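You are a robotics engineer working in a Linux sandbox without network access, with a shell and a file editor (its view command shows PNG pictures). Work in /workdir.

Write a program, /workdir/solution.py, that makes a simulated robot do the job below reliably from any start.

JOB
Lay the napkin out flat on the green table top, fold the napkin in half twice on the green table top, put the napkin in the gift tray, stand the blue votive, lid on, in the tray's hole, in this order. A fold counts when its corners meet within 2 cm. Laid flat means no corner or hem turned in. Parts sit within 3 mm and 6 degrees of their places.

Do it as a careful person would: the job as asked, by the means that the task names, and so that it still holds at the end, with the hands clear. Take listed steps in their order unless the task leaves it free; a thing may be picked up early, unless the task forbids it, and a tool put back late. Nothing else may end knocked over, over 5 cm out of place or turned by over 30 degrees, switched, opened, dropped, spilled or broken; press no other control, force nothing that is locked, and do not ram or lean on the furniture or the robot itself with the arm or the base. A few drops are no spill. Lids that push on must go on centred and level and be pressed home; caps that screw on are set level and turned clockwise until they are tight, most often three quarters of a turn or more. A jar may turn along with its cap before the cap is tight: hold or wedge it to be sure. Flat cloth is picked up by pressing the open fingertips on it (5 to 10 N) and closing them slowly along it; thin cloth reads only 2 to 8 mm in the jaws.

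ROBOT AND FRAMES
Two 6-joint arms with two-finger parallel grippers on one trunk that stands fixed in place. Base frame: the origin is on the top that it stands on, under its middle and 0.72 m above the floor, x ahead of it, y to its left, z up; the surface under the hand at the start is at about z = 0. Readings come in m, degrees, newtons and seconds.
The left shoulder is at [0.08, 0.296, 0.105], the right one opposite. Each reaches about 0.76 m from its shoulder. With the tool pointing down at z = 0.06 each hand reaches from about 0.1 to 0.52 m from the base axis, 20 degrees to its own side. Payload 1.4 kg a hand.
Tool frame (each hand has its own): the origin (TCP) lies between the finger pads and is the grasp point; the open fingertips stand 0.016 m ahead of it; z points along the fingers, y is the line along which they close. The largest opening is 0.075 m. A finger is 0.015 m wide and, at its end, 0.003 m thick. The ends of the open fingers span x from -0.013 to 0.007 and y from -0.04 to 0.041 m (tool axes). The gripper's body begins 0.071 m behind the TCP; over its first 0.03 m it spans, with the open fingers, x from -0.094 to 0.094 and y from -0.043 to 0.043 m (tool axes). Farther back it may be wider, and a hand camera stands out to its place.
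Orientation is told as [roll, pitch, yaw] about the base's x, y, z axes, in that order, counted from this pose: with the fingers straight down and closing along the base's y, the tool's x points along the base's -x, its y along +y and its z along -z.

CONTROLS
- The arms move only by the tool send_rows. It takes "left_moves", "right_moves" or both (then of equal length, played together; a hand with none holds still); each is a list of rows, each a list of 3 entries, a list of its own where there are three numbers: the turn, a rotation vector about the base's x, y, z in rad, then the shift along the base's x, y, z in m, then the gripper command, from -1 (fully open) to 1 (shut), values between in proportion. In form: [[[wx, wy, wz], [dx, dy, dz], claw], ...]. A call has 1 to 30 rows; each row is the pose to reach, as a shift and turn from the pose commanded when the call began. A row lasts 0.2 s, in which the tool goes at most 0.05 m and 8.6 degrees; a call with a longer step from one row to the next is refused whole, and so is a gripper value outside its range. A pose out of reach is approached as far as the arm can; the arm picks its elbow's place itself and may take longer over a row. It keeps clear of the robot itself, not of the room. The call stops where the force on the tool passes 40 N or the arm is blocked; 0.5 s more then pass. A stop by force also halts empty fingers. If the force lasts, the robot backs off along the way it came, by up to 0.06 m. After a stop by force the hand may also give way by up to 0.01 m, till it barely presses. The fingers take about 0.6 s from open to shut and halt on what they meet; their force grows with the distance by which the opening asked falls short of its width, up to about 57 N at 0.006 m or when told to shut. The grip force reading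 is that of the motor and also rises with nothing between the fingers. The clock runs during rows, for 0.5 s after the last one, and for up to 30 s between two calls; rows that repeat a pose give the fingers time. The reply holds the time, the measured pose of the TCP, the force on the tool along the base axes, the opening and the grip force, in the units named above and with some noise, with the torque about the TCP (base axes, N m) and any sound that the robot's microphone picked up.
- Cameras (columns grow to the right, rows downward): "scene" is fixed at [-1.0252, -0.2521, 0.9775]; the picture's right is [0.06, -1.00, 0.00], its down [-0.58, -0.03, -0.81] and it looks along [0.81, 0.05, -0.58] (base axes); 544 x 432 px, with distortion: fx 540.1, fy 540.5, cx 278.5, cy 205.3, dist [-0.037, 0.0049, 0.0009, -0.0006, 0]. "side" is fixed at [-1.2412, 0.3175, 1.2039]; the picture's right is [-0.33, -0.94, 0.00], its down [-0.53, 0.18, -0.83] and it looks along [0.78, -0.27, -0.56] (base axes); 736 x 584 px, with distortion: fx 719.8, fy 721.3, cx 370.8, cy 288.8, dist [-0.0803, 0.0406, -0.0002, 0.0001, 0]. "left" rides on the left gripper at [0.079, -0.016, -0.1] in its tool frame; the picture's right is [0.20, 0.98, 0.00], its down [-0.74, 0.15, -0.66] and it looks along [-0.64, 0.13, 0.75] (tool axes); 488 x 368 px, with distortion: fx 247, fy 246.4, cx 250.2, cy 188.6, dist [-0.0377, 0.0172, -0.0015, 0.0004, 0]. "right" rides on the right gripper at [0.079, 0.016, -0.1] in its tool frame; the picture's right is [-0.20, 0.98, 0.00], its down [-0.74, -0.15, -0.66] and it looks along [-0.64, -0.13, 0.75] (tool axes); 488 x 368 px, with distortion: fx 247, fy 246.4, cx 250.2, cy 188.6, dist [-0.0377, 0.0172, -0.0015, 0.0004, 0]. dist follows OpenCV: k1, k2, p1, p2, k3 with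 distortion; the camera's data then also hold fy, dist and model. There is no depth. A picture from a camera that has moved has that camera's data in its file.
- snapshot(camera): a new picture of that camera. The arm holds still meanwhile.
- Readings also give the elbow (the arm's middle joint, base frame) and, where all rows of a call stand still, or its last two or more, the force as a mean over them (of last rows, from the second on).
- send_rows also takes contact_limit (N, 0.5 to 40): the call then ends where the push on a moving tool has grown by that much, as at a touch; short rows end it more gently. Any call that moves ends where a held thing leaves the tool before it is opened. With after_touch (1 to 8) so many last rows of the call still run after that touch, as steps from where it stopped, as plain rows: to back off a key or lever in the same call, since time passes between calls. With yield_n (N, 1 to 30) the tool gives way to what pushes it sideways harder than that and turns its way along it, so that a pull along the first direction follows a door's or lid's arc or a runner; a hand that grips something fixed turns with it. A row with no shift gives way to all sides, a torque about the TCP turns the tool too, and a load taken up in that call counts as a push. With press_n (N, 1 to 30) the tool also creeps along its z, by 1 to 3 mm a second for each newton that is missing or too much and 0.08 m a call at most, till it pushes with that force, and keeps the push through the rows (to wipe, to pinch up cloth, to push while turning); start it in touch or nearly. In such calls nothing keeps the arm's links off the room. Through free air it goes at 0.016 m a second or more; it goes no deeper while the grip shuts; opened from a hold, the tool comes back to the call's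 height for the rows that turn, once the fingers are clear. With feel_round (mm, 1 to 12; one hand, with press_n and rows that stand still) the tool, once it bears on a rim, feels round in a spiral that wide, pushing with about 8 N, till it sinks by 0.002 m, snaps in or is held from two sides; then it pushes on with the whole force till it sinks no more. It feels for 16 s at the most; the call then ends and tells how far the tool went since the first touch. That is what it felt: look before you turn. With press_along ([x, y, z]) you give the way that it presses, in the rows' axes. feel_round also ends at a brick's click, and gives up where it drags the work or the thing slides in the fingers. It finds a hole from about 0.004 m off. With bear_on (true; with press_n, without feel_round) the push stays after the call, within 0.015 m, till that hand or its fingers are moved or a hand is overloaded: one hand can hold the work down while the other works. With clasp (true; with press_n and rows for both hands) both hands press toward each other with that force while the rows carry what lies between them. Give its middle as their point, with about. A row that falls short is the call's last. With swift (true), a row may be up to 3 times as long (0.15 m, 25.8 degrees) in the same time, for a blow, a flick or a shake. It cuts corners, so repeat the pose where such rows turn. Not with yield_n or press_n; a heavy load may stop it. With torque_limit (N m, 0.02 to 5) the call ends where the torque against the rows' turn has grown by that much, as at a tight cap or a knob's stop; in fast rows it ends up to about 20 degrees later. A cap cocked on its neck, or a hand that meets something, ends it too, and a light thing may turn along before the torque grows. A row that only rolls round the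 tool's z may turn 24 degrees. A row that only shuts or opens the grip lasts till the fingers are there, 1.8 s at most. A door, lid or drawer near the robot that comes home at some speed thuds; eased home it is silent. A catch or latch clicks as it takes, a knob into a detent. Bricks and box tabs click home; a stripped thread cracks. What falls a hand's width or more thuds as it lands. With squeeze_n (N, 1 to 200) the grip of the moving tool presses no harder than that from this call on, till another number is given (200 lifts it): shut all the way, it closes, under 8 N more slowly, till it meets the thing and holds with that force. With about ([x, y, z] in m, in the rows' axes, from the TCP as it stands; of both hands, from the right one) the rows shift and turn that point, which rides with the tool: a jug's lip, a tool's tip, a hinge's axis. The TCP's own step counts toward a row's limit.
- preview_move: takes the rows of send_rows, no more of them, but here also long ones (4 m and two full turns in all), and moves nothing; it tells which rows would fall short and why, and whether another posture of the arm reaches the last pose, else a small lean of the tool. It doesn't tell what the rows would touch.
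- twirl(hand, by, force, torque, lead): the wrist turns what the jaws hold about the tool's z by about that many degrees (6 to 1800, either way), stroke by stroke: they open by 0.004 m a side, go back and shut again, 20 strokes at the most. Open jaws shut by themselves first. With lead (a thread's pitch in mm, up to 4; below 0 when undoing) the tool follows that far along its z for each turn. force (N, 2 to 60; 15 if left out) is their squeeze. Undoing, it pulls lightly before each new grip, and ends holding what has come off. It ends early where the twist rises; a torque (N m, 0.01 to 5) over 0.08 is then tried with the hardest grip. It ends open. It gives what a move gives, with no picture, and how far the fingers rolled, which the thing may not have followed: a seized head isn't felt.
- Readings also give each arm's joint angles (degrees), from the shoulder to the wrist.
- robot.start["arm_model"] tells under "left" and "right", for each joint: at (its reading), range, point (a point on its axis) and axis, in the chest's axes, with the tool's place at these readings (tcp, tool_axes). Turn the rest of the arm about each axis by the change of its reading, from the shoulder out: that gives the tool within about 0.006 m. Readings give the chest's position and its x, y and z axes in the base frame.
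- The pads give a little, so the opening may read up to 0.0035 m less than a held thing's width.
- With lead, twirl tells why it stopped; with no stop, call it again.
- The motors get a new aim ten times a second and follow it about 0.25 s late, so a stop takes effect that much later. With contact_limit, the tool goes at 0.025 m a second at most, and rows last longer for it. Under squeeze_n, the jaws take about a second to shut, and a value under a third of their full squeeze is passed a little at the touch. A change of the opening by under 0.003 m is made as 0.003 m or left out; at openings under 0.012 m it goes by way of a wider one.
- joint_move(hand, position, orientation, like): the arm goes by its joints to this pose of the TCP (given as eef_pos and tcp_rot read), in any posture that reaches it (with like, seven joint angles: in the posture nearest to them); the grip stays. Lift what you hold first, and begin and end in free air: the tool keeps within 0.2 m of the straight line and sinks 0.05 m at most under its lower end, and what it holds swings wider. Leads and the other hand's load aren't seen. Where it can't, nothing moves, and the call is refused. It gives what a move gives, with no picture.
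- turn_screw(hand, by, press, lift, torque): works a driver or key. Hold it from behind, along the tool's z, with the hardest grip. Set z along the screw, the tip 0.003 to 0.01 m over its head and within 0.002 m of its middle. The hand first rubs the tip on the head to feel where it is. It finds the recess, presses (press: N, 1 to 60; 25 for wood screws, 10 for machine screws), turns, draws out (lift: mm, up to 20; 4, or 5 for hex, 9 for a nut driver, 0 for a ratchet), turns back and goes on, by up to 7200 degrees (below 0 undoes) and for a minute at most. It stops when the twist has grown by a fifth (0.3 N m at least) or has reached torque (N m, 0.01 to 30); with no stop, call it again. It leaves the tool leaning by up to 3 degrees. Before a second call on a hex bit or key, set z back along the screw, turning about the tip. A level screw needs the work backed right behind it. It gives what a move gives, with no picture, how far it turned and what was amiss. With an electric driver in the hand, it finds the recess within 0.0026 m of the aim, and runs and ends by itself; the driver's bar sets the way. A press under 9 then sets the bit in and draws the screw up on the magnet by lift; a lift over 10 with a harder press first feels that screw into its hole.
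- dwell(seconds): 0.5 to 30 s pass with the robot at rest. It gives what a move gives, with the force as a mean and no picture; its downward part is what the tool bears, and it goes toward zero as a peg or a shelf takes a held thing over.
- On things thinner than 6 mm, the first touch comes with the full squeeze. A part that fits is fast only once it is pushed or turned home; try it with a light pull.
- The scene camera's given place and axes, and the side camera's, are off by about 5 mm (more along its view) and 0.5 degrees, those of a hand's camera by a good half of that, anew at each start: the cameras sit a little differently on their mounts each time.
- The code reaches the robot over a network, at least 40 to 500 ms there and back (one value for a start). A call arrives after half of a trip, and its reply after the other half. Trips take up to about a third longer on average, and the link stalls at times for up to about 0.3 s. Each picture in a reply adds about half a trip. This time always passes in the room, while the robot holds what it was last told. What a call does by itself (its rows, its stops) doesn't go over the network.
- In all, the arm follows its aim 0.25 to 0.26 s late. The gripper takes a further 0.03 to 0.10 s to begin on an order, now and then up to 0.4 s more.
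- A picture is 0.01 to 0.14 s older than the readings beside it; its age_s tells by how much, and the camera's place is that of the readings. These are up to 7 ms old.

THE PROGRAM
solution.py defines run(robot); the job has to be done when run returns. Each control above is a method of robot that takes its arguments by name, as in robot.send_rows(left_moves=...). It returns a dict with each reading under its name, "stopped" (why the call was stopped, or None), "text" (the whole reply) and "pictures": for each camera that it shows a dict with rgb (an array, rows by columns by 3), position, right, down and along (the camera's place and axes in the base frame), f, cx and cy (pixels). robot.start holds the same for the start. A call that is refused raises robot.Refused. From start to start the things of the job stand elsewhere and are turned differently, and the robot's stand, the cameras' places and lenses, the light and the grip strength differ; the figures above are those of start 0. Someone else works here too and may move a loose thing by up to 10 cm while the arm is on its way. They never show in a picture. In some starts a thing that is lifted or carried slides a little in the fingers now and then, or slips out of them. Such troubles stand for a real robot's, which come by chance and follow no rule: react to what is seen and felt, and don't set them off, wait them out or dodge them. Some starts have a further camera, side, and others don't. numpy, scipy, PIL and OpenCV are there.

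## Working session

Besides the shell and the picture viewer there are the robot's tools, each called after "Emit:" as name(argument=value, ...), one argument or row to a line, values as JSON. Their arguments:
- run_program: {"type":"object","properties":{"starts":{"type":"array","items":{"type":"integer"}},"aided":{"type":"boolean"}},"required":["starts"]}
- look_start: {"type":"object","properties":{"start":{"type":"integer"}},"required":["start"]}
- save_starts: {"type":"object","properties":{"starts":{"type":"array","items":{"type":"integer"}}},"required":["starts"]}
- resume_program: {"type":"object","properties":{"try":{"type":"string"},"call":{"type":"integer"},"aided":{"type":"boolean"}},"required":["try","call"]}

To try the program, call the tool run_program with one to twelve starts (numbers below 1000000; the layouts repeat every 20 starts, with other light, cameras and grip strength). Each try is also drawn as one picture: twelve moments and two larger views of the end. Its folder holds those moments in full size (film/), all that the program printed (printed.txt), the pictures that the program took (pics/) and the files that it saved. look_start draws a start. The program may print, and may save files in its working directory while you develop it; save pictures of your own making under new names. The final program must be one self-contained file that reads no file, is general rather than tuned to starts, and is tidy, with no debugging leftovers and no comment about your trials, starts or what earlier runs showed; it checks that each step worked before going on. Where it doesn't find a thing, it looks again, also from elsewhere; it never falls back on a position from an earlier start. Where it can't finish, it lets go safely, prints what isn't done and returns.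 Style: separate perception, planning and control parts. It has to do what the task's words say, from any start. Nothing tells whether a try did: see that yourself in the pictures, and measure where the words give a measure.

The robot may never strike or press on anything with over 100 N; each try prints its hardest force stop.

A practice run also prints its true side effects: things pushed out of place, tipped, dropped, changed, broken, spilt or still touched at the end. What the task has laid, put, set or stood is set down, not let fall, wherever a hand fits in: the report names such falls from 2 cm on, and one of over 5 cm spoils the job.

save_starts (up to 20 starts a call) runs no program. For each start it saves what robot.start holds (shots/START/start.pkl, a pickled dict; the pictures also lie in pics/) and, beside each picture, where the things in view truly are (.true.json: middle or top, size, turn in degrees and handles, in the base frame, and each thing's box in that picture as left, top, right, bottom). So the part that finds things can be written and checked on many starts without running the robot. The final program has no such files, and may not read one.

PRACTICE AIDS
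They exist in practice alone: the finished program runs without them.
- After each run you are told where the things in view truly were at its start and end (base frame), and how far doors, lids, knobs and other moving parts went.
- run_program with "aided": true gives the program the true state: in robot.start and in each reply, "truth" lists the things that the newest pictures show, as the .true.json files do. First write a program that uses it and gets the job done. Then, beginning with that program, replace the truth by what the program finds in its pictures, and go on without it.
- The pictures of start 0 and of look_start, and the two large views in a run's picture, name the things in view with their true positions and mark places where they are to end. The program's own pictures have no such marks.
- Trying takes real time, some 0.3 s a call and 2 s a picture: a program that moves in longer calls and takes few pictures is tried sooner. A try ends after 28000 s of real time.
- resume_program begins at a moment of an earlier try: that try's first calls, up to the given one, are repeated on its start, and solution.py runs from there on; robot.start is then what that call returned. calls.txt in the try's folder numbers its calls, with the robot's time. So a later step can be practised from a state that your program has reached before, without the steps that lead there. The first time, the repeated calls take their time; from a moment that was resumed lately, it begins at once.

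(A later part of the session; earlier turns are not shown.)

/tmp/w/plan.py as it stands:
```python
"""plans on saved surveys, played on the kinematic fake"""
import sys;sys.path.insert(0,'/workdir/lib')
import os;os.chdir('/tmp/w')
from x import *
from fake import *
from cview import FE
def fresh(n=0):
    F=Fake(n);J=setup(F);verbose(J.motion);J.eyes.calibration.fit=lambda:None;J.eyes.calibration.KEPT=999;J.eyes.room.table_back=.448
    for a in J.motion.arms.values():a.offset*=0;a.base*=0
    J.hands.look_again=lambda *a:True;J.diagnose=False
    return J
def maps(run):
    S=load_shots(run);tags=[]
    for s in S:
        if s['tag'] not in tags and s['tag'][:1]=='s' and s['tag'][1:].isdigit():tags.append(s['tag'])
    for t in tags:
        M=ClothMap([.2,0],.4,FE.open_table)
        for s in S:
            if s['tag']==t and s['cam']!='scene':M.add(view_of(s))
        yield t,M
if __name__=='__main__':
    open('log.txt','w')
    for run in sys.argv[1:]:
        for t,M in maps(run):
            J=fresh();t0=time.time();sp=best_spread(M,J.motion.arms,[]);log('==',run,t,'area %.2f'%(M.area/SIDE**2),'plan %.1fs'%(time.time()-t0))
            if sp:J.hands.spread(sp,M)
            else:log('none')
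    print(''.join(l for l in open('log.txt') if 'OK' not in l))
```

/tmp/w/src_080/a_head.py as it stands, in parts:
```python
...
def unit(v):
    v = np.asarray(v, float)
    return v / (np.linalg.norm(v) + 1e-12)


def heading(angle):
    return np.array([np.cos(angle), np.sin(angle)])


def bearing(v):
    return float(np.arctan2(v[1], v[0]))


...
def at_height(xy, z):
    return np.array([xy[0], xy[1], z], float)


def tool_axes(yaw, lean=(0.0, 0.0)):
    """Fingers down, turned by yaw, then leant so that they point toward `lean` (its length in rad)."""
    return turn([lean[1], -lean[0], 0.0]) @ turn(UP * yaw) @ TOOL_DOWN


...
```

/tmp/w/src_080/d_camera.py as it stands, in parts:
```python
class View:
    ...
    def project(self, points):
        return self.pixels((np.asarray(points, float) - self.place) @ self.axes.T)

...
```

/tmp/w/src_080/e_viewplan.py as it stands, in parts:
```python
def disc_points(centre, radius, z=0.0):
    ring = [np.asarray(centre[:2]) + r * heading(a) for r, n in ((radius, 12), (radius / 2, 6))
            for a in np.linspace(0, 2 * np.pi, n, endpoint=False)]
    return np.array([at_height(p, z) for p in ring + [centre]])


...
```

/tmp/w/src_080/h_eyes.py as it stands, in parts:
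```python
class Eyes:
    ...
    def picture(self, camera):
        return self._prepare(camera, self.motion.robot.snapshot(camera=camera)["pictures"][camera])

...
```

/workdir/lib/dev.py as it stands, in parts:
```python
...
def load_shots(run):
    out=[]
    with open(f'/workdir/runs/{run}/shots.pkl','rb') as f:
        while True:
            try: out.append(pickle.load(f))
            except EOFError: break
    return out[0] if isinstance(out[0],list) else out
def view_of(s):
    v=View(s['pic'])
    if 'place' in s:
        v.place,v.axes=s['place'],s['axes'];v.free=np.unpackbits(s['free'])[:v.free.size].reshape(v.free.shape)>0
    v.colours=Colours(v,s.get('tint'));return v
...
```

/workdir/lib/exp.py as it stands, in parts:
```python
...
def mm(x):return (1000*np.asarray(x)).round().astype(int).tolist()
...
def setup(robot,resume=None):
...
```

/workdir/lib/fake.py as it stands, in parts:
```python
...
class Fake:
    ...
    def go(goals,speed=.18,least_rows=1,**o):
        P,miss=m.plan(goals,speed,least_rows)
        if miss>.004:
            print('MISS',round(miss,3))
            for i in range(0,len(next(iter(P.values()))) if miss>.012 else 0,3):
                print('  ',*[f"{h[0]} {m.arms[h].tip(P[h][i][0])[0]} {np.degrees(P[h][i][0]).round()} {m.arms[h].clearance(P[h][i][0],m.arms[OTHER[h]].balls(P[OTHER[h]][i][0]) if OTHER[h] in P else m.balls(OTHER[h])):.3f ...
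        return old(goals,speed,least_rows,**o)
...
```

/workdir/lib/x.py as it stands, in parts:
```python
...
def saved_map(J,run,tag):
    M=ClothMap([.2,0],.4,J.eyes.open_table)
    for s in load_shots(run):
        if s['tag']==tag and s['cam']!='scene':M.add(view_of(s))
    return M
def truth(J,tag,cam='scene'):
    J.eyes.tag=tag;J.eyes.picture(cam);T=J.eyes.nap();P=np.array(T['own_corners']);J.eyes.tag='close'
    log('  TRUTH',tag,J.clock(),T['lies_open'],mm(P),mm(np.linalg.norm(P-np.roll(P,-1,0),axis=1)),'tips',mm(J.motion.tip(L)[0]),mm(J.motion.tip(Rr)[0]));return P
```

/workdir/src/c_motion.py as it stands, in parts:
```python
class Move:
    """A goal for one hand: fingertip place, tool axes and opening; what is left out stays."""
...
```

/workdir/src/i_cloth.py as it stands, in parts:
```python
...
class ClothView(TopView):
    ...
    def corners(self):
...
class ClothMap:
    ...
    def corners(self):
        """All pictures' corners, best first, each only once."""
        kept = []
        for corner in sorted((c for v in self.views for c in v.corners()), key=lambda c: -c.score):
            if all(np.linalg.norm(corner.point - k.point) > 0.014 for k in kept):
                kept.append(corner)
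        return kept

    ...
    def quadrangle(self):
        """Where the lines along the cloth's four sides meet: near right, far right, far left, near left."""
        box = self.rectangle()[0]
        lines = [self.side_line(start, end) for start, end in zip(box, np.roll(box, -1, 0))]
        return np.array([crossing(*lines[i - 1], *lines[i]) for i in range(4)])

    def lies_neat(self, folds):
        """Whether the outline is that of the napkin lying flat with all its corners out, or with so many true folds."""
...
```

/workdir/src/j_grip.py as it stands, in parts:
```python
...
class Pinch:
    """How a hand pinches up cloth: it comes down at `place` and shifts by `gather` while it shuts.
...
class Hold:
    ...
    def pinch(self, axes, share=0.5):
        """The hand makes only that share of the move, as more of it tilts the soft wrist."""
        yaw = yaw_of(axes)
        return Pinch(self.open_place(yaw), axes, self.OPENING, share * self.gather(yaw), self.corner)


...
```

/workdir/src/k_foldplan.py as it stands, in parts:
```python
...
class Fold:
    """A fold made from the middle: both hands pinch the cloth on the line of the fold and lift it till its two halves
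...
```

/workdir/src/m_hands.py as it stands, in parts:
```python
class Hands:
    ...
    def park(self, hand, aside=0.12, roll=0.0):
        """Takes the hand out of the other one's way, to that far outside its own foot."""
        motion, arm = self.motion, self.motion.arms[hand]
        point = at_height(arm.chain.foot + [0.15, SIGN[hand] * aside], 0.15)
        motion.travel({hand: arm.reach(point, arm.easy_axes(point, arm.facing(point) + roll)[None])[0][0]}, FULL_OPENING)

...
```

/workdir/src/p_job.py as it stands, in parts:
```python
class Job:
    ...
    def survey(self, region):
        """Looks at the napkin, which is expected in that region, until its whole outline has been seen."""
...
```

```bash
cd /workdir; cat > lib/f2one.py <<'E'
from x import *
def one_fold(J,corners,opening=.056,bias=0.,end=(.25,-.29),tilts=(20,25,30,34,37,40,42),pics=True,napkin=None):
    m,H=J.motion,J.hands
    along=unit(corners[3]-corners[0]);c=corners.mean(0)+bias*along;line=bearing(along)
    def ax(trail,tilt):return tool_axes(trail-np.pi/2,heading(trail)*R(tilt))
    H.park(L)
    p=Pinch(c,ax(line,0),opening)
    if not H.pinch({Rr:p},napkin):return False
    log('   grip',m.reply['right_opening'],m.reply['right_gripper_force'])
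    if pics:truth(J,'pinched',Rr)
    trail=np.pi/2;end=np.array(end)
    st=[Move(at_height(end+run*heading(trail),z),ax(trail,t)) for (run,z),t in zip(Fold.FLICK,tilts)]
    m.go({Rr:[Move(at_height(c,.09),ax(line,5)),Move(at_height(c,.17),ax(line,15)),st[0]]},speed=.13,slack=.06,rest=3)
    if pics:truth(J,'hang');J.eyes.tag='hang';J.eyes.picture(Rr);log('   grip',m.reply['right_opening'])
    m.go({Rr:st[1:]},speed=Fold.FLICK_SPEEDS,slack=.06)
    if pics:truth(J,'laid',Rr)
    back=at_height(-heading(trail),0)
    m.go({Rr:Move(m.aim(Rr)[0]+.012*back,opening=.025)},least_rows=4)
    m.go({Rr:[Move(m.aim(Rr)[0]+.025*back+UP*z) for z in(.003,.06)]},speed=.1)
    return True
E
cat > /tmp/w/plan3.py <<'E'
import sys;sys.path.insert(0,'/tmp/w')
from plan import *
from f2one import one_fold
open('log.txt','w')
J=fresh();m,H=J.motion,J.hands
def rect(c,a,l,w):return np.array([np.array(c)+sx*w/2*heading(a)+sy*l/2*heading(a+np.pi/2) for sx,sy in((-1,-1),(1,-1),(1,1),(-1,1))])
old=m.play
def play(P,**o):
    if o.get('swift'):
        for i in range(len(P[Rr])):log('     ',*[f"{mm(m.arms[h].tip(P[h][i][0])[0])} {np.degrees(P[h][i][0]).round().astype(int)} {m.arms[h].tip(P[h][i][0])[1][:,2]}" for h in P])
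    return old(P,**o)
m.play=play
one_fold(J,rect([.215,0],0,.322,.16),pics=False)
log(m.reply['clock'])
print(open('log.txt').read())
E
cd /tmp/w && python plan3.py; cat /workdir/runs/080_start114/log.txt | head -20
```

```text
   pinch r t12 #4 [215, 0] lean 0 yaw -0 tip [215, 0, 6] 0.0015 OK
   grip 0.0015 0.1
      [250, -146, 168] [ 19 -11 105  74  68  22] [ 0.058  0.419 -0.906]
      [250, -76, 168] [ 30  -6 103  66  65  34] [ 0.023  0.499 -0.866]
      [250, -167, 82] [  8 -13 129  54  57  12] [ 0.075  0.555 -0.828]
      [250, -230, 35] [-11  -5 135  53  53  -9] [ 0.077  0.595 -0.8  ]
      [250, -249, 31] [-16   0 133  56  52 -18] [ 0.066  0.626 -0.777]
      [250, -268, 26] [-21   5 130  59  52 -25] [ 0.05   0.648 -0.76 ]
      [250, -290, 13] [-26  13 126  62  53 -33] [ 0.     0.669 -0.743]
22.0

VARIANT 0
flick took 1.5999999999999943 4 None
  TRUTH land t215 #3 0.22 [[280, 100, 13], [269, 103, 6], [270, 106, 1], [271, 94, 4]] [13, 6, 12, 14] tips [139, -20, 37] [243, -17, 36]
  TRUTH up t220 #7 0.26 [[281, 15, 13], [271, 19, 6], [271, 22, 1], [272, 9, 4]] [13, 6, 13, 14] tips [137, -146, 72] [245, -147, 74]
SPREAD 13 [[7, -1, 7], [-3, 3, 0], [-3, 6, -5], [-2, -7, -2]]
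```

```bash
cd /workdir; cat > solution.py <<'E'
import sys; sys.path.insert(0,'/workdir/lib')
from f2one import *
def run(robot):
    J=setup(robot,'068_start114'); n=saved_map(J,'068_start114','s0');q=n.quadrangle();log(mm(q))
    one_fold(J,q,end=(.27,-.29))
    M=J.survey(disc_points([.27,-.21],.12));log(M.lies_neat(2))
E
```

```text
(no output)
```

Emit:
resume_program(
  try="068_start114",
  call=73,
  aided=true,
)

```text
start 114: the program ran to its end; ended at 212 s after 18 calls; force stops 0; side effects: none; picture: runs/082_start114/film.png
truly, at the start (base frame, m): napkin middle [0.154, -0.04, 0.018], its own corners [[0.105, 0.036, 0.001], [0.201, 0.016, 0.006], [0.183, -0.106, 0.037], [0.167, 0.019, 0.046]], 22% lying open; green table top top [0.198, -0.32, 0.0], turned 90.0 degrees; gift tray top [0.21, -0.707, 0.005], turned 90.0 degrees; votive candle middle [0.025, -0.567, 0.027], turned -104.0 degrees; votive lid middle [0.026, -0.754, 0.015], turned -2.0 degrees; gift tray middle [0.21, -0.67, 0.014], turned -90.0 degrees; door lever middle [0.472, 0.561, 0.301], turned to -0.0 degrees (shut 0.0, open 40.0)
truly, at the end (base frame, m): napkin middle [0.278, -0.227, 0.006], its own corners [[0.367, -0.172, 0.016], [0.346, -0.157, 0.008], [0.348, -0.136, 0.006], [0.356, -0.173, 0.007]], 27% lying open; green table top top [0.198, -0.32, 0.0], turned 90.0 degrees; gift tray top [0.21, -0.707, 0.005], turned 90.0 degrees; votive candle middle [0.025, -0.567, 0.027], turned -104.0 degrees; votive lid middle [0.026, -0.754, 0.015], turned -2.0 degrees
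truly, parts that move: door lever turns from 0 (shut) to 40 (open) degrees: -0 at the start, -0 to -0 on the way, -0 at the end
```

```bash
cd /workdir; cat runs/082*/log.txt
```

```text
[[137, -159], [293, -154], [288, 150], [136, 164]]
   pinch r t179 #4 [213, 0] lean 0 yaw 0 tip [210, 4, 3] 0.002 OK
   grip 0.002 59.0
  TRUTH pinched t179 #5 0.41 [[288, 132, 16], [286, 134, 2], [287, -133, 7], [286, -125, 13]] [14, 267, 10, 257] tips [216, 424, 150] [210, 4, 3]
  TRUTH hang t185 #7 0.1 [[364, -235, 63], [352, -257, 42], [346, -293, 26], [326, -308, 42]] [33, 40, 30, 85] tips [216, 424, 150] [269, -269, 168]
   grip 0.002
  TRUTH laid t188 #10 0.26 [[367, -172, 16], [346, -157, 8], [348, -136, 6], [356, -173, 7]] [27, 21, 38, 14] tips [215, 424, 150] [268, -288, 9]
SURVEY s0 t211 #18 views 3 area 0.27 [139, 181, 164, 155] 0.27 0.86O1:2 0.75W0:- 0.70W1:0 0.39W0:- 0.37O1:-
    true [[367, -172, 16], [346, -157, 8], [348, -136, 6], [356, -173, 7]] [27, 21, 38, 14] 41
False
```

```bash
cd /workdir; cat lib/scn.py lib/fv.py | head -40; python - <<'E'
import sys;sys.path.insert(0,'lib')
from dev import *
S=load_shots('082_start114');print([(s['cam'],s['tag']) for s in S])
ims=[]
for s in S:
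    im=s['pic']['rgb']
    if s['cam']=='scene':
        v=view_of(s);c=v.project(np.array([.27,-.25,.08])).astype(int);im=im[c[1]-60:c[1]+60,c[0]-80:c[0]+80]
    ims.append(cv2.resize(im,(640,480),interpolation=cv2.INTER_CUBIC))
while len(ims)%3:ims.append(ims[0]*0)
cv2.imwrite('view/a.png',np.vstack([np.hstack(ims[i:i+3]) for i in range(0,len(ims),3)])[...,::-1])
E
```

```text
import sys; sys.path.insert(0,'/workdir/lib')
from dev import *
# usage: scn.py cols scale run[:tagprefix] ...   crops of scene pictures round the work place
cols,sc=int(sys.argv[1]),float(sys.argv[2]);ims=[]
for a in sys.argv[3:]:
    r,_,sel=a.partition(':')
    for s in load_shots(r):
        if s['cam'] in('scene','side') and s['tag']!='start' and s['tag'].startswith(sel):
            v=View(s['pic']);u=v.project(np.array([.24,0,.15]));k=v.lens[0,0]/np.linalg.norm(v.place-[.24,0,.15]);w=int(.25*k)
            im=cv2.getRectSubPix(s['pic']['rgb'],(2*w,2*w),tuple(map(float,u)));n=int(200*sc);im=cv2.resize(im,(n,n),interpolation=cv2.INTER_CUBIC)
            T=truth_of(s)
            for i,p in enumerate(T['own_corners'] if T else []):cv2.putText(im,str(i),tuple(((v.project(np.array(p))-u+w)*n/2/w+[-3,3]).astype(int)),0,.4,(0,0,255),1)
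            cv2.putText(im,f"{r[9:]} {s['tag']}",(3,12),0,.45,(255,255,0),1);ims.append(im)
ims+=[0*ims[0]]*(-len(ims)%cols);cv2.imwrite('/workdir/view/b.png',np.vstack([np.hstack(ims[i:i+cols]) for i in range(0,len(ims),cols)])[...,::-1])
import sys; sys.path.insert(0,'/workdir/lib')
from dev import *
# usage: fv.py cols scale run[:tagprefix,...] ...   whole hand pictures, upright, with true corners
cols,sc=int(sys.argv[1]),float(sys.argv[2]);ims=[]
for a in sys.argv[3:]:
    r,_,sel=a.partition(':')
    for s in load_shots(r):
        if s['cam'] in HANDS and s['tag'].startswith(tuple(sel.split(','))):
            im=s['pic']['rgb'].copy();T=truth_of(s);v=view_of(s)
            for i,p in enumerate(T['own_corners'] if T else []):
                u=v.project(np.array(p))
                if np.all(np.abs(u)<2000):q=tuple(u.astype(int).tolist());cv2.circle(im,q,2,(0,0,255),-1);cv2.putText(im,str(i),(q[0]+3,q[1]-3),0,.45,(0,0,255),1)
            im=cv2.resize(im[:300],None,fx=sc,fy=sc,interpolation=cv2.INTER_AREA);cv2.putText(im,f"{r[:3]} {r[9:]} {s['tag']} {s['cam'][0]}",(3,12),0,.45,(255,255,0),1);ims.append(im)
ims+=[0*ims[0]]*(-len(ims)%cols);cv2.imwrite('/workdir/view/b.png',np.vstack([np.hstack(ims[i:i+cols]) for i in range(0,len(ims),cols)])[...,::-1])
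[('right', 'pinched'), ('scene', 'hang'), ('right', 'hang'), ('right', 'laid'), ('left', 's0'), ('right', 's0'), ('right', 's0')]
```

View /workdir/view/a.png

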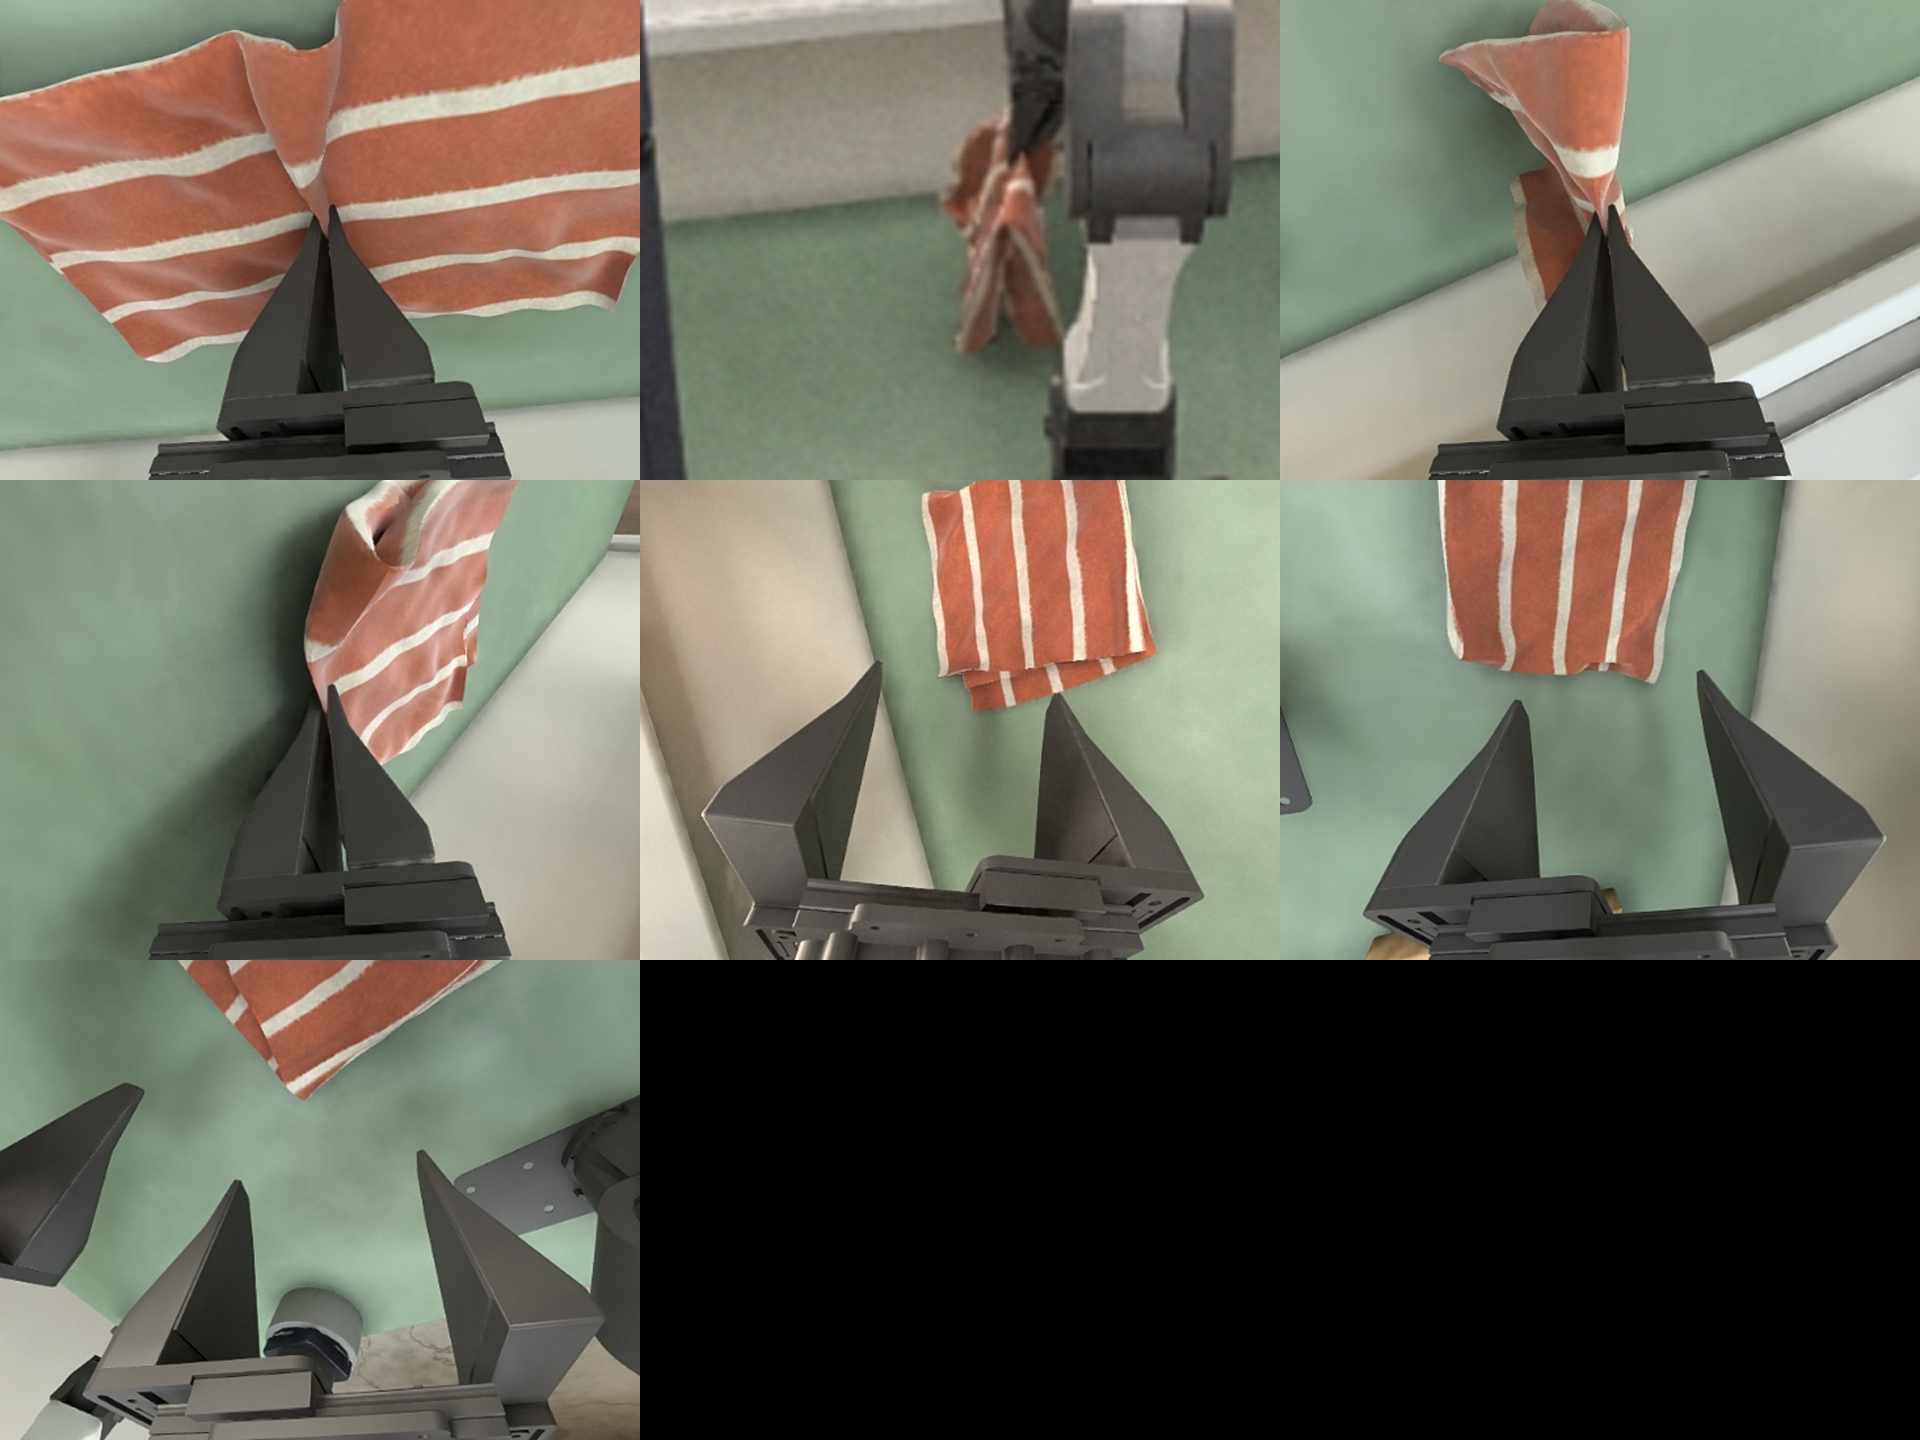

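```bash
cd /workdir; for s in 120 121 123; do grep -A9 '^FOLD' runs/081_start$s/log.txt | grep -E 'FOLD|pinch|true|EMPTY' | cut -c1-150; done; grep -h 'down\|pinched' runs/03[47]_start4/log.txt runs/04[46]_start4/log.txt | cut -c1-150 | head -30
```

```text
FOLD t126 #59
   EMPTY right [207, -126, 4] 0.0 [-1.1, 1.9, 8.5]
   EMPTY right [206, -131, 4] 0.0 [-1.1, 3.8, 8.6]
   pinch l t151 #72 [207, 149] lean -7 yaw -89 tip [208, 148, 2] 0.0015 OK
   pinch r t151 #72 [210, -124] lean -7 yaw 91 tip [207, -138, 4] 0.0015 OK
    true [[283, 169, 1], [290, 134, 1], [241, -177, 7], [312, -131, 1]] [36, 315, 85, 301] 349
FOLD t406 #184
   pinch l t418 #189 [219, 137] lean -7 yaw -91 tip [218, 138, 1] 0.0015 OK
   pinch r t418 #189 [214, -138] lean -7 yaw 89 tip [213, -138, 3] 0.0017 OK
    true [[286, 153, 4], [274, -157, 1], [270, -166, 6], [276, 141, 4]] [310, 11, 307, 16] 319
FOLD t440 #198
   pinch r t461 #203 [257, -2] lean -4 yaw -2 tip [258, -4, 3] 0.0086 OK
   pinch l t472 #207 [140, 1] lean 0 yaw 178 tip [142, 4, 1] 0.0017 OK
    true [[201, 78, 5], [225, 49, 1], [284, 42, 3], [261, 24, 1]] [38, 59, 29, 81] 90
    true [[201, 78, 5], [225, 49, 1], [284, 42, 3], [261, 24, 1]] [38, 59, 29, 81] 90
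   pinch l t512 #227 [254, 15] lean 0 yaw -40 tip [246, 10, 1] 0.0019 OK
FOLD t115 #56
   pinch l t126 #61 [229, 139] lean -7 yaw -89 tip [228, 136, 3] 0.0017 OK
   pinch r t126 #61 [233, -126] lean -7 yaw 91 tip [231, -125, 4] 0.0017 OK
    true [[299, 142, 1], [258, -157, 12], [253, -172, 11], [275, 139, 4]] [302, 16, 312, 24] 317
FOLD t141 #70
   pinch r t158 #75 [260, -14] lean -4 yaw -4 tip [259, -12, 4] 0.0027 OK
   pinch l t168 #79 [141, -5] lean 0 yaw 176 tip [145, -11, 7] 0.002 OK
    true [[273, 33, 1], [239, 37, 1], [229, 38, 1], [258, 17, 9]] [34, 10, 37, 23] 44
    true [[273, 33, 1], [239, 37, 1], [229, 38, 1], [258, 17, 9]] [34, 10, 37, 23] 44
   pinch l t203 #97 [240, 6] lean -16 yaw -75 tip [233, -6, 7] 0.0017 OK
FOLD t231 #100
   pinch l t242 #105 [229, 136] lean -7 yaw -91 tip [227, 136, 3] 0.0016 OK
   pinch r t242 #105 [223, -138] lean -7 yaw 89 tip [222, -140, 3] 0.0016 OK
    true [[284, 153, 1], [284, -157, 1], [281, -157, 3], [281, 158, 5]] [310, 4, 315, 7] 315
FOLD t258 #114
   pinch r t272 #119 [260, 1] lean -4 yaw -0 tip [259, -1, 2] 0.0023 OK
   pinch l t282 #123 [145, 2] lean 0 yaw 180 tip [149, 4, 5] 0.0022 OK
    true [[276, 37, 5], [299, 17, 10], [302, 15, 7], [279, 28, 9]] [31, 5, 26, 10] 34
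    true [[276, 37, 5], [299, 17, 10], [302, 15, 7], [279, 28, 9]] [31, 5, 26, 10] 34
down right 322.4 aim [ 0.167 -0.04   0.006] tip [ 0.166 -0.039  0.006] F [-0.6, 0.4, 1.5] open 0.0398 0.0 
pinched right 327.0 aim [ 0.164 -0.039  0.004] tip [ 0.164 -0.039  0.004] F [0.8, 0.0, 7.3] open 0.0016 53.1 
down left 335.5 aim [ 0.276 -0.012  0.006] tip [ 0.275 -0.012  0.006] F [0.5, 0.7, 0.2] open 0.0498 0.1 
pinched left 339.9 aim [ 0.278 -0.013  0.004] tip [ 0.278 -0.013  0.004] F [-1.8, 1.8, 6.5] open 0.0028 46.0 
```

```bash
cd /workdir; cat runs/051_start4/solution.py; cat runs/051_start4/log.txt | cut -c1-170 | head -20; cat runs/052_start4/solution.py | head -30; cat runs/052_start4/log.txt | cut -c1-170 | head -12
```

```text
import sys; sys.path.insert(0,'/workdir/lib')
from f2 import *
import traceback
def run(robot):
    J=setup(robot,'044_start4');m,H=J.motion,J.hands
    def look(tag,*hs):
        J.eyes.tag=tag
        for h in hs:J.eyes.picture(h)
        P=np.array(J.K['kin']['own_corners'])
        log('   T',tag,J.clock(),mm(P),spread_of(P),mm(m.tip(L)[0]),mm(m.tip(Rr)[0]),m.reply['left_opening'],m.reply['right_opening'],m.reply['right_gripper_force'])
    try:
        Q=np.array([[128,-161],[288,-161],[282,161],[126,162]])/1000
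        p=m.aim(Rr)[0];line=bearing(Q[::3].mean(0)-Q[1:3].mean(0))
        ax=lambda t:Abreast(p[:2],line,0,-2,t,True).axes(Rr)
        m.go({Rr:[Move(at_height(p,.006),opening=.013),Move(at_height(p+[0,-.003,0],.011),ax(42))]},least_rows=2);look('tilted',Rr)
        m.go({Rr:Move(opening=0)},least_rows=2);look('shut',Rr)
        if m.reading(Rr,'opening')>.0045:
            m.go({Rr:[Move(at_height(p,.007),ax(0)),Move(opening=.011),Move(at_height(p+[0,-.003,0],.011),ax(42)),Move(opening=0)]},least_rows=2);look('ratchet',Rr)
    except Exception: log(traceback.format_exc())
   T tilted t358 #2 [[294, -139, 3], [293, 138, 1], [296, 140, 1], [299, -131, 5]] 279 [226, 273, 152] [260, 4, 10] 0.075 0.0126 0.1
   T shut t365 #4 [[294, -139, 3], [293, 138, 5], [299, 135, 1], [299, -131, 5]] 277 [226, 273, 152] [262, 3, 8] 0.075 0.0022 23.2
import sys; sys.path.insert(0,'/workdir/lib')
from f2 import *
import traceback
def run(robot):
    J=setup(robot,'044_start4');m,H=J.motion,J.hands
    def look(tag,*hs):
        J.eyes.tag=tag
        for h in hs:J.eyes.picture(h)
        P=np.array(J.K['kin']['own_corners'])
        log('   T',tag,J.clock(),mm(P),spread_of(P),mm(m.tip(L)[0]),mm(m.tip(Rr)[0]),m.reply['left_opening'],m.reply['right_opening'],m.reply['right_gripper_force'])
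    try:
        Q=np.array([[128,-161],[288,-161],[282,161],[126,162]])/1000
        v=variant('f2b')
        kw=[dict(op=(.044,.054),force=8,bias=(.004,.004)),dict(op=(.044,.054),force=8,bias=(.001,.001))][v]
        fold2x(J,Q,first=Rr,look=look,**kw)
    except Exception: log(traceback.format_exc())
VARIANT 0
   T A t354 #5 [[294, -139, 4], [292, 136, 1], [296, 138, 1], [300, -128, 4]] 277 [227, 273, 152] [259, 5, 3] 0.075 0.0124 3.2
   ! send_rows 356.5 stopped in row 4 (right hand): the held thing left the tool; the commanded pose is now the measured one []
   go: stopped in row 4 (right hand): the held thing left the tool; {'r': [258, 5, 6]}
   T shut t356 #7 [[294, -139, 4], [292, 137, 2], [296, 139, 1], [300, -128, 4]] 278 [227, 273, 151] [258, 5, 6] 0.075 0.012 0.1
   T ratchet t361 #9 [[294, -141, 3], [295, 134, 5], [301, 130, 1], [300, -130, 4]] 275 [226, 273, 151] [259, 2, 9] 0.075 0.002 54.2
   pinch l t377 #13 [143, 4] lean 0 yaw 180 tip [146, 5, 4] 0.0068 OK
   T B t377 #14 [[283, -144, 3], [282, 139, 3], [289, 134, 1], [289, -133, 6]] 283 [146, 5, 3] [259, 5, 12] 0.0068 0.002 54.0
   T C t381 #16 [[262, 31, 7], [266, 68, 27], [276, 56, 37], [268, 32, 18]] 37 [139, 62, 167] [255, 54, 170] 0.0018 0.002 54.2
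   T D t385 #18 [[261, 32, 7], [268, 22, 12], [280, 14, 3], [264, 31, 1]] 26 [130, -106, 15] [245, -114, 14] 0.002 0.002 54.3
   T E t389 #21 [[261, 32, 8], [261, 20, 13], [272, 11, 4], [264, 31, 1]] 24 [126, -144, 70] [242, -152, 72] 0.0254 0.025 0.2
```

```bash
cd /workdir; python lib/brief.py 081_start125 | cut -c1-220; python lib/sv.py 081 125 5 0.9
```

```text
== start125
 s0 t4 0.22 [104 225 70 241] 0.21 | pp pr 0.53 w 0 tr -1 c 1.81 
 s1 t37 0.38 [124 304 118 399] 0.36 | CC pr 1.56 w 1 tr 1 c 0.32 El 
 s2 t75 0.98 [312 310 295 305] 0.95 | CC pr 1.35 w 1 tr 1 c 5.27 
 s3 t115 0.90 [306 303 283 275] 0.87 | CC pr 0.92 w 1 tr 1 c 4.79 !the force on the tool passed its limit at 47 N ( through failed 0.0014 0.0014 [86, 114, 5] [96, -107, 3]; 
 s4 t163 0.91 [282 320 286 291] 0.87 | CC pr 1.01 w 1 tr 1 c 6.96 
 s5 t205 0.94 [312 303 297 306] 0.92 | CC pr 1.05 w 1 tr 1 c 2.75 
 s6 t246 0.93 [306 310 270 311] 0.89 | CC pr 1.03 w 1 tr 1 c 4.14 
 s7 t287 0.94 [304 311 304 280] 0.9 | CC pr 1.04 w 1 tr 1 c 4.08 Er 
 s8 t330 0.95 [307 321 304 278] 0.92 | CC pr 0.69 w 1 tr 1 c 2.09 
 s9 t366 0.91 [310 288 266 319] 0.86 | CC pr 0.78 w 1 tr 1 c 2.77 
 s10 t406 0.94 [305 276 302 316] 0.9 | CC pr 1.40 w 1 tr 1 c 5.93 !robot's body !the force on the tool passed its limit at 46 N ( through failed 0.0013 0.0018 [75, 104, 4] [104, -103, 3]; 
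 s11 t452 0.93 [304 313 309 269] 0.91 | CC pr 0.80 w 1 tr 1 c 3.56 
 s12 t497 0.97 [308 317 297 308] 0.94 | dev.Unfinished: the napkin would not come right; END 0 t504 #221; 
```

View /workdir/view/a.png

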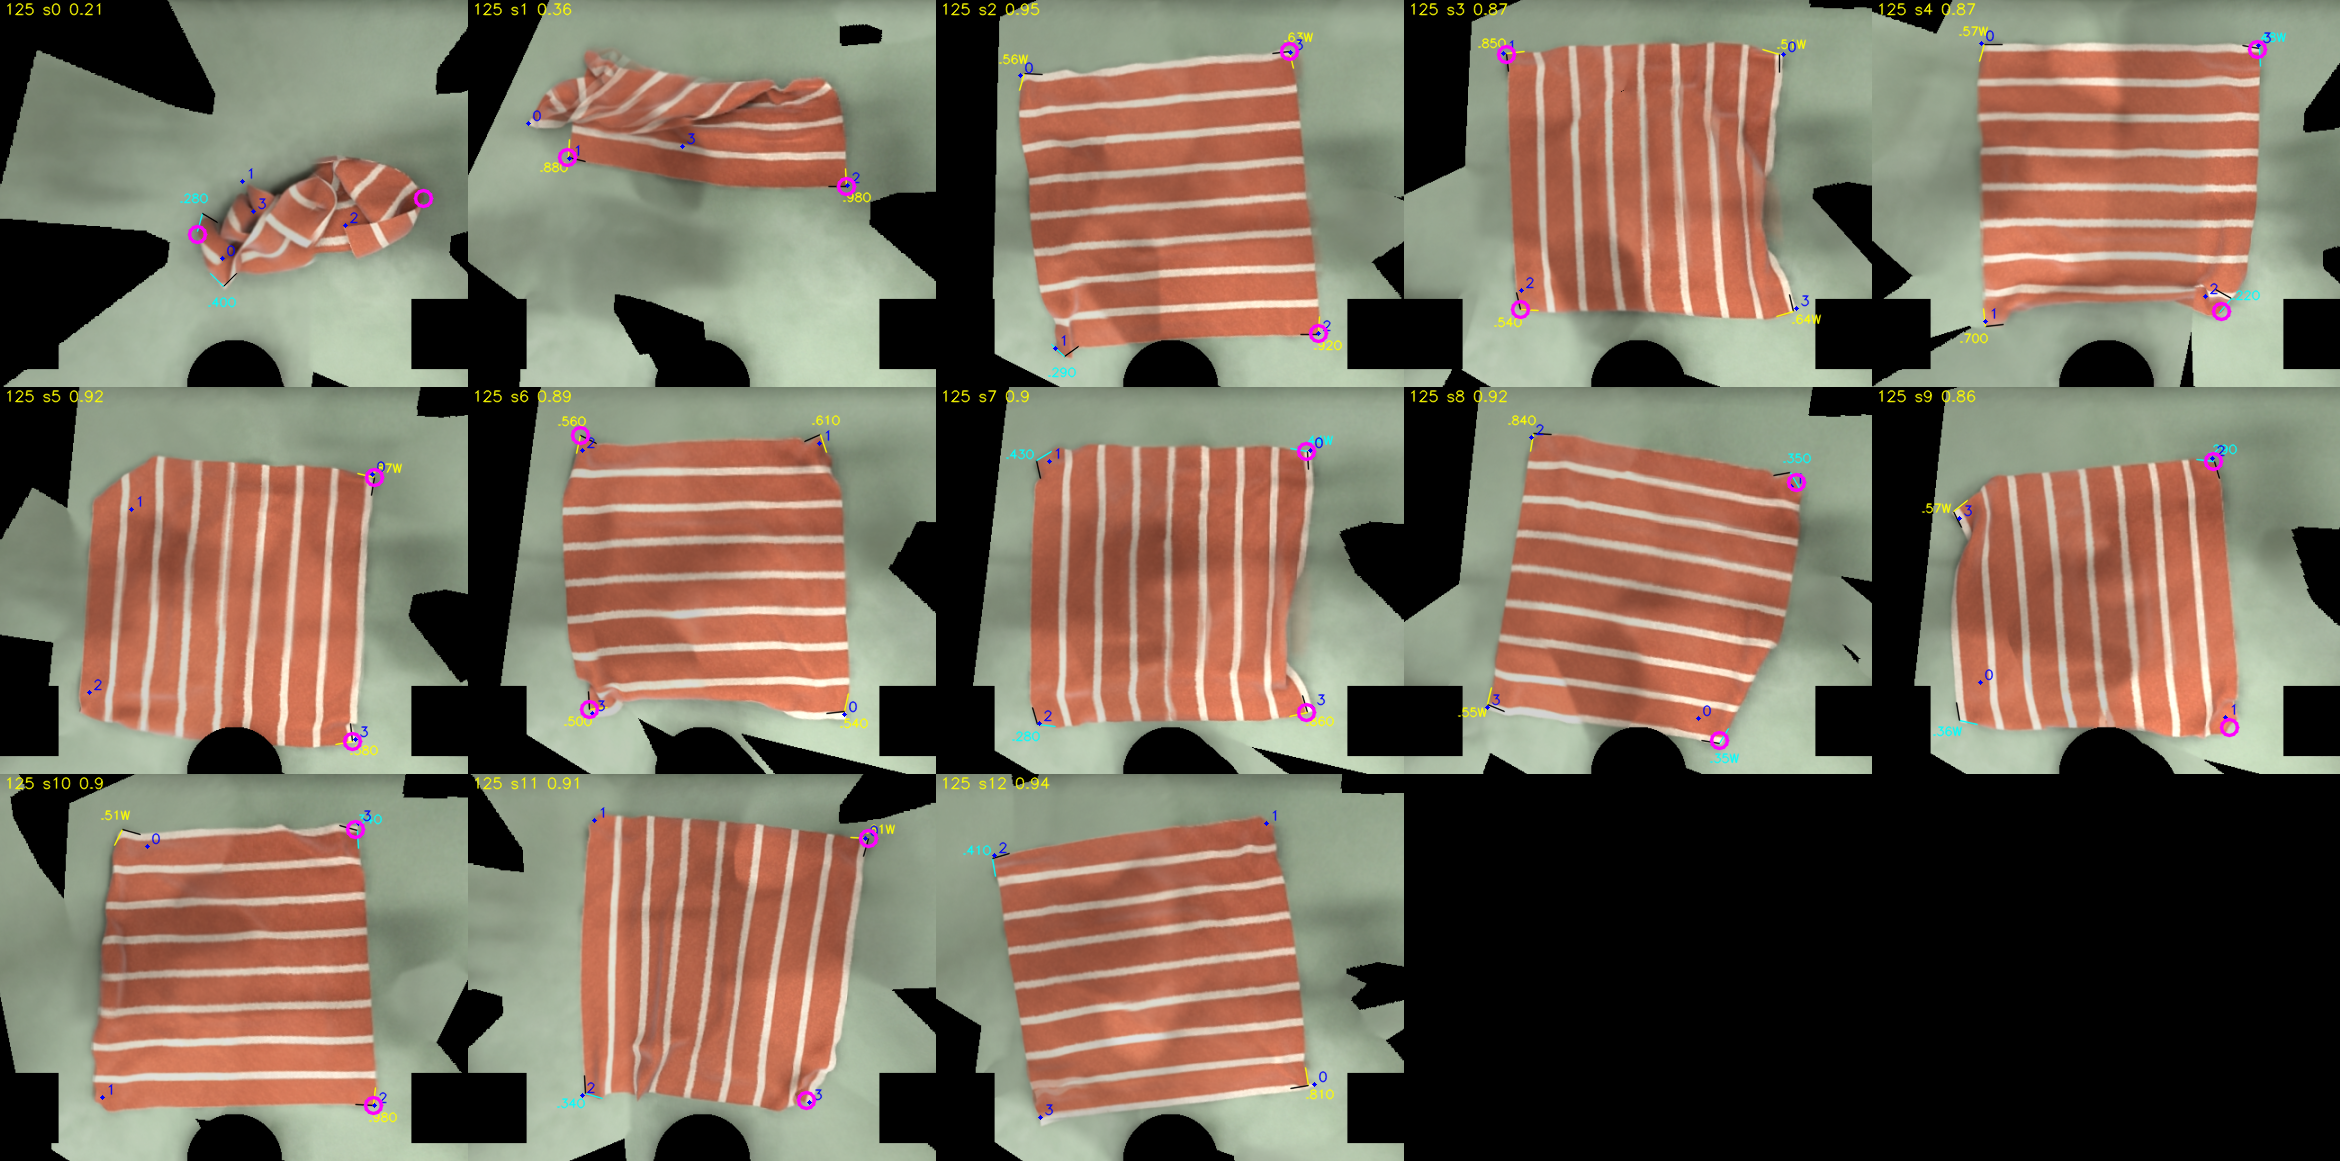

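```bash
cd /workdir; for s in 120 121 123; do python lib/brief.py 081_start$s | grep -E '^ s|==' | cut -c1-110; done; python lib/sv.py 081 120,123 7 0.75; cp view/a.png view/b.png; python lib/sv.py 081 121,122,124 7 0.75
```

```text
== start120
 s0 t4 0.23 [123 158 94 245] 0.21 | pp pr 0.51 w 0 tr -1 c 3.48 moved right; 
 s1 t19 0.23 [124 171 88 242] 0.21 | pp pr 0.52 w 0 tr -1 c 5.81 
 s2 t55 0.28 [55 250 169 215] 0.25 | pp pr 0.54 w 0 tr -1 c 4.78 
 s3 t92 0.38 [123 296 140 247] 0.36 | CC pr 0.55 w 0 tr 1 c 0.63 
 s4 t126 0.99 [304 311 303 306] 0.94 | DONE 1 t126 #59 0.94 gaps [305, 303] spread 439 Er Er !robot's body fol
 s5 t166 0.56 [198 357 141 317] 0.54 | 
 s6 t179 0.56 [191 357 143 320] 0.54 | CC pr 1.32 w 1 tr 1 c 0.34 !the held thing left the tool; the commanded
 s7 t210 0.39 [148 262 126 264] 0.37 | CC pr 1.06 w 1 tr 1 c 0.51 
 s8 t246 0.50 [183 354 132 308] 0.49 | CC pr 0.82 w 1 tr -1 c 2.35 
 s9 t282 0.93 [304 323 289 280] 0.89 | CC pr 1.19 w 1 tr 1 c 0.59 
 s10 t321 0.98 [306 317 297 305] 0.93 | CC pr 1.35 w 1 tr 1 c 3.53 
 s11 t366 0.99 [303 310 307 312] 0.95 | CC pr 0.87 w 1 tr 1 c 0.53 
 s12 t406 1.01 [310 309 310 314] 0.96 | DONE 1 t406 #184 0.96 gaps [309, 304] spread 444 fold done True t427 #
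 s13 t440 0.53 [159 321 159 318] 0.5 | DONE 2 t440 #198 0.5 gaps [10, 16] spread 319 fold done True t481 #211;
 s14 t487 0.29 [151 158 179 173] 0.28 | 
 s15 t496 0.29 [149 157 174 168] 0.28 | pp pr 0.51 w 0 tr -1 c 2.89 
 s16 t544 0.34 [209 152 286 133] 0.33 | CC pr 0.45 w 0 tr 1 c 5.08 !other arm 
 s17 t589 0.48 [191 206 197 327] 0.45 | dev.Unfinished: the napkin would not come right; END 0 t597 #258; 
== start121
 s0 t4 0.22 [83 230 81 242] 0.2 | pp pr 0.54 w 0 tr -1 c 2.08 
 s1 t41 0.43 [111 326 150 310] 0.41 | CC pr 1.01 w 0 tr 1 c 0.32 
 s2 t74 0.95 [300 312 306 292] 0.92 | CC pr 1.46 w 1 tr 1 c 2.92 
 s3 t115 0.94 [313 300 309 302] 0.89 | DONE 1 t115 #56 0.89 gaps [277, 303] spread 442 fold done True t135 #65
 s4 t141 0.51 [157 322 163 313] 0.51 | DONE 2 t141 #70 0.51 gaps [16, 24] spread 317 fold done True t177 #83; 
 s5 t184 0.28 [157 163 184 157] 0.27 | 
 s6 t191 0.28 [154 157 186 155] 0.27 | pp pr 0.51 w 0 tr -1 c 2.81 
 s7 t232 0.32 [188 150 230 149] 0.31 | pp pr 0.52 w 0 tr -1 c 3.97 El 
 s8 t276 0.47 [191 213 265 265] 0.44 | pC pr 0.58 w 0 tr 1 c 5.55 travel: ['left', 'right'] fell short; travel
== start123
 s0 t7 0.25 [89 198 151 234] 0.24 | pp pr 0.53 w 0 tr -1 c 2.15 
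 s1 t44 0.29 [124 292 107 269] 0.27 | pp pr 0.51 w 0 tr -1 c 4.91 
 s2 t82 0.33 [103 262 165 282] 0.31 | Cp pr 0.78 w 0 tr 1 c 5.27 
 s3 t119 0.90 [306 295 290 304] 0.9 | CC pr 1.06 w 1 tr -1 c 4.84 
 s4 t160 0.96 [292 311 303 306] 0.92 | CC pr 1.33 w 1 tr 1 c 0.57 
 s5 t191 0.96 [310 301 292 305] 0.93 | CC pr 1.13 w 1 tr 1 c 2.41 
 s6 t231 0.99 [305 313 312 307] 0.95 | DONE 1 t231 #100 0.95 gaps [297, 308] spread 435 fold done True t250 #1
 s7 t258 0.52 [156 312 156 311] 0.5 | DONE 2 t258 #114 0.5 gaps [3, 6] spread 315 !the held thing left the too
 s8 t299 0.28 [151 158 181 163] 0.27 | 
 s9 t309 0.27 [150 156 182 157] 0.27 | pp pr 0.51 w 0 tr -1 c 2.85 
 s10 t351 0.30 [121 281 188 272] 0.28 | pp pr 0.53 w 0 tr -1 c 2.91 
 s11 t385 0.42 [205 295 106 232] 0.4 | pC pr 0.51 w 0 tr 1 c 3.75 travel: ['left', 'right'] fell short; travel
```

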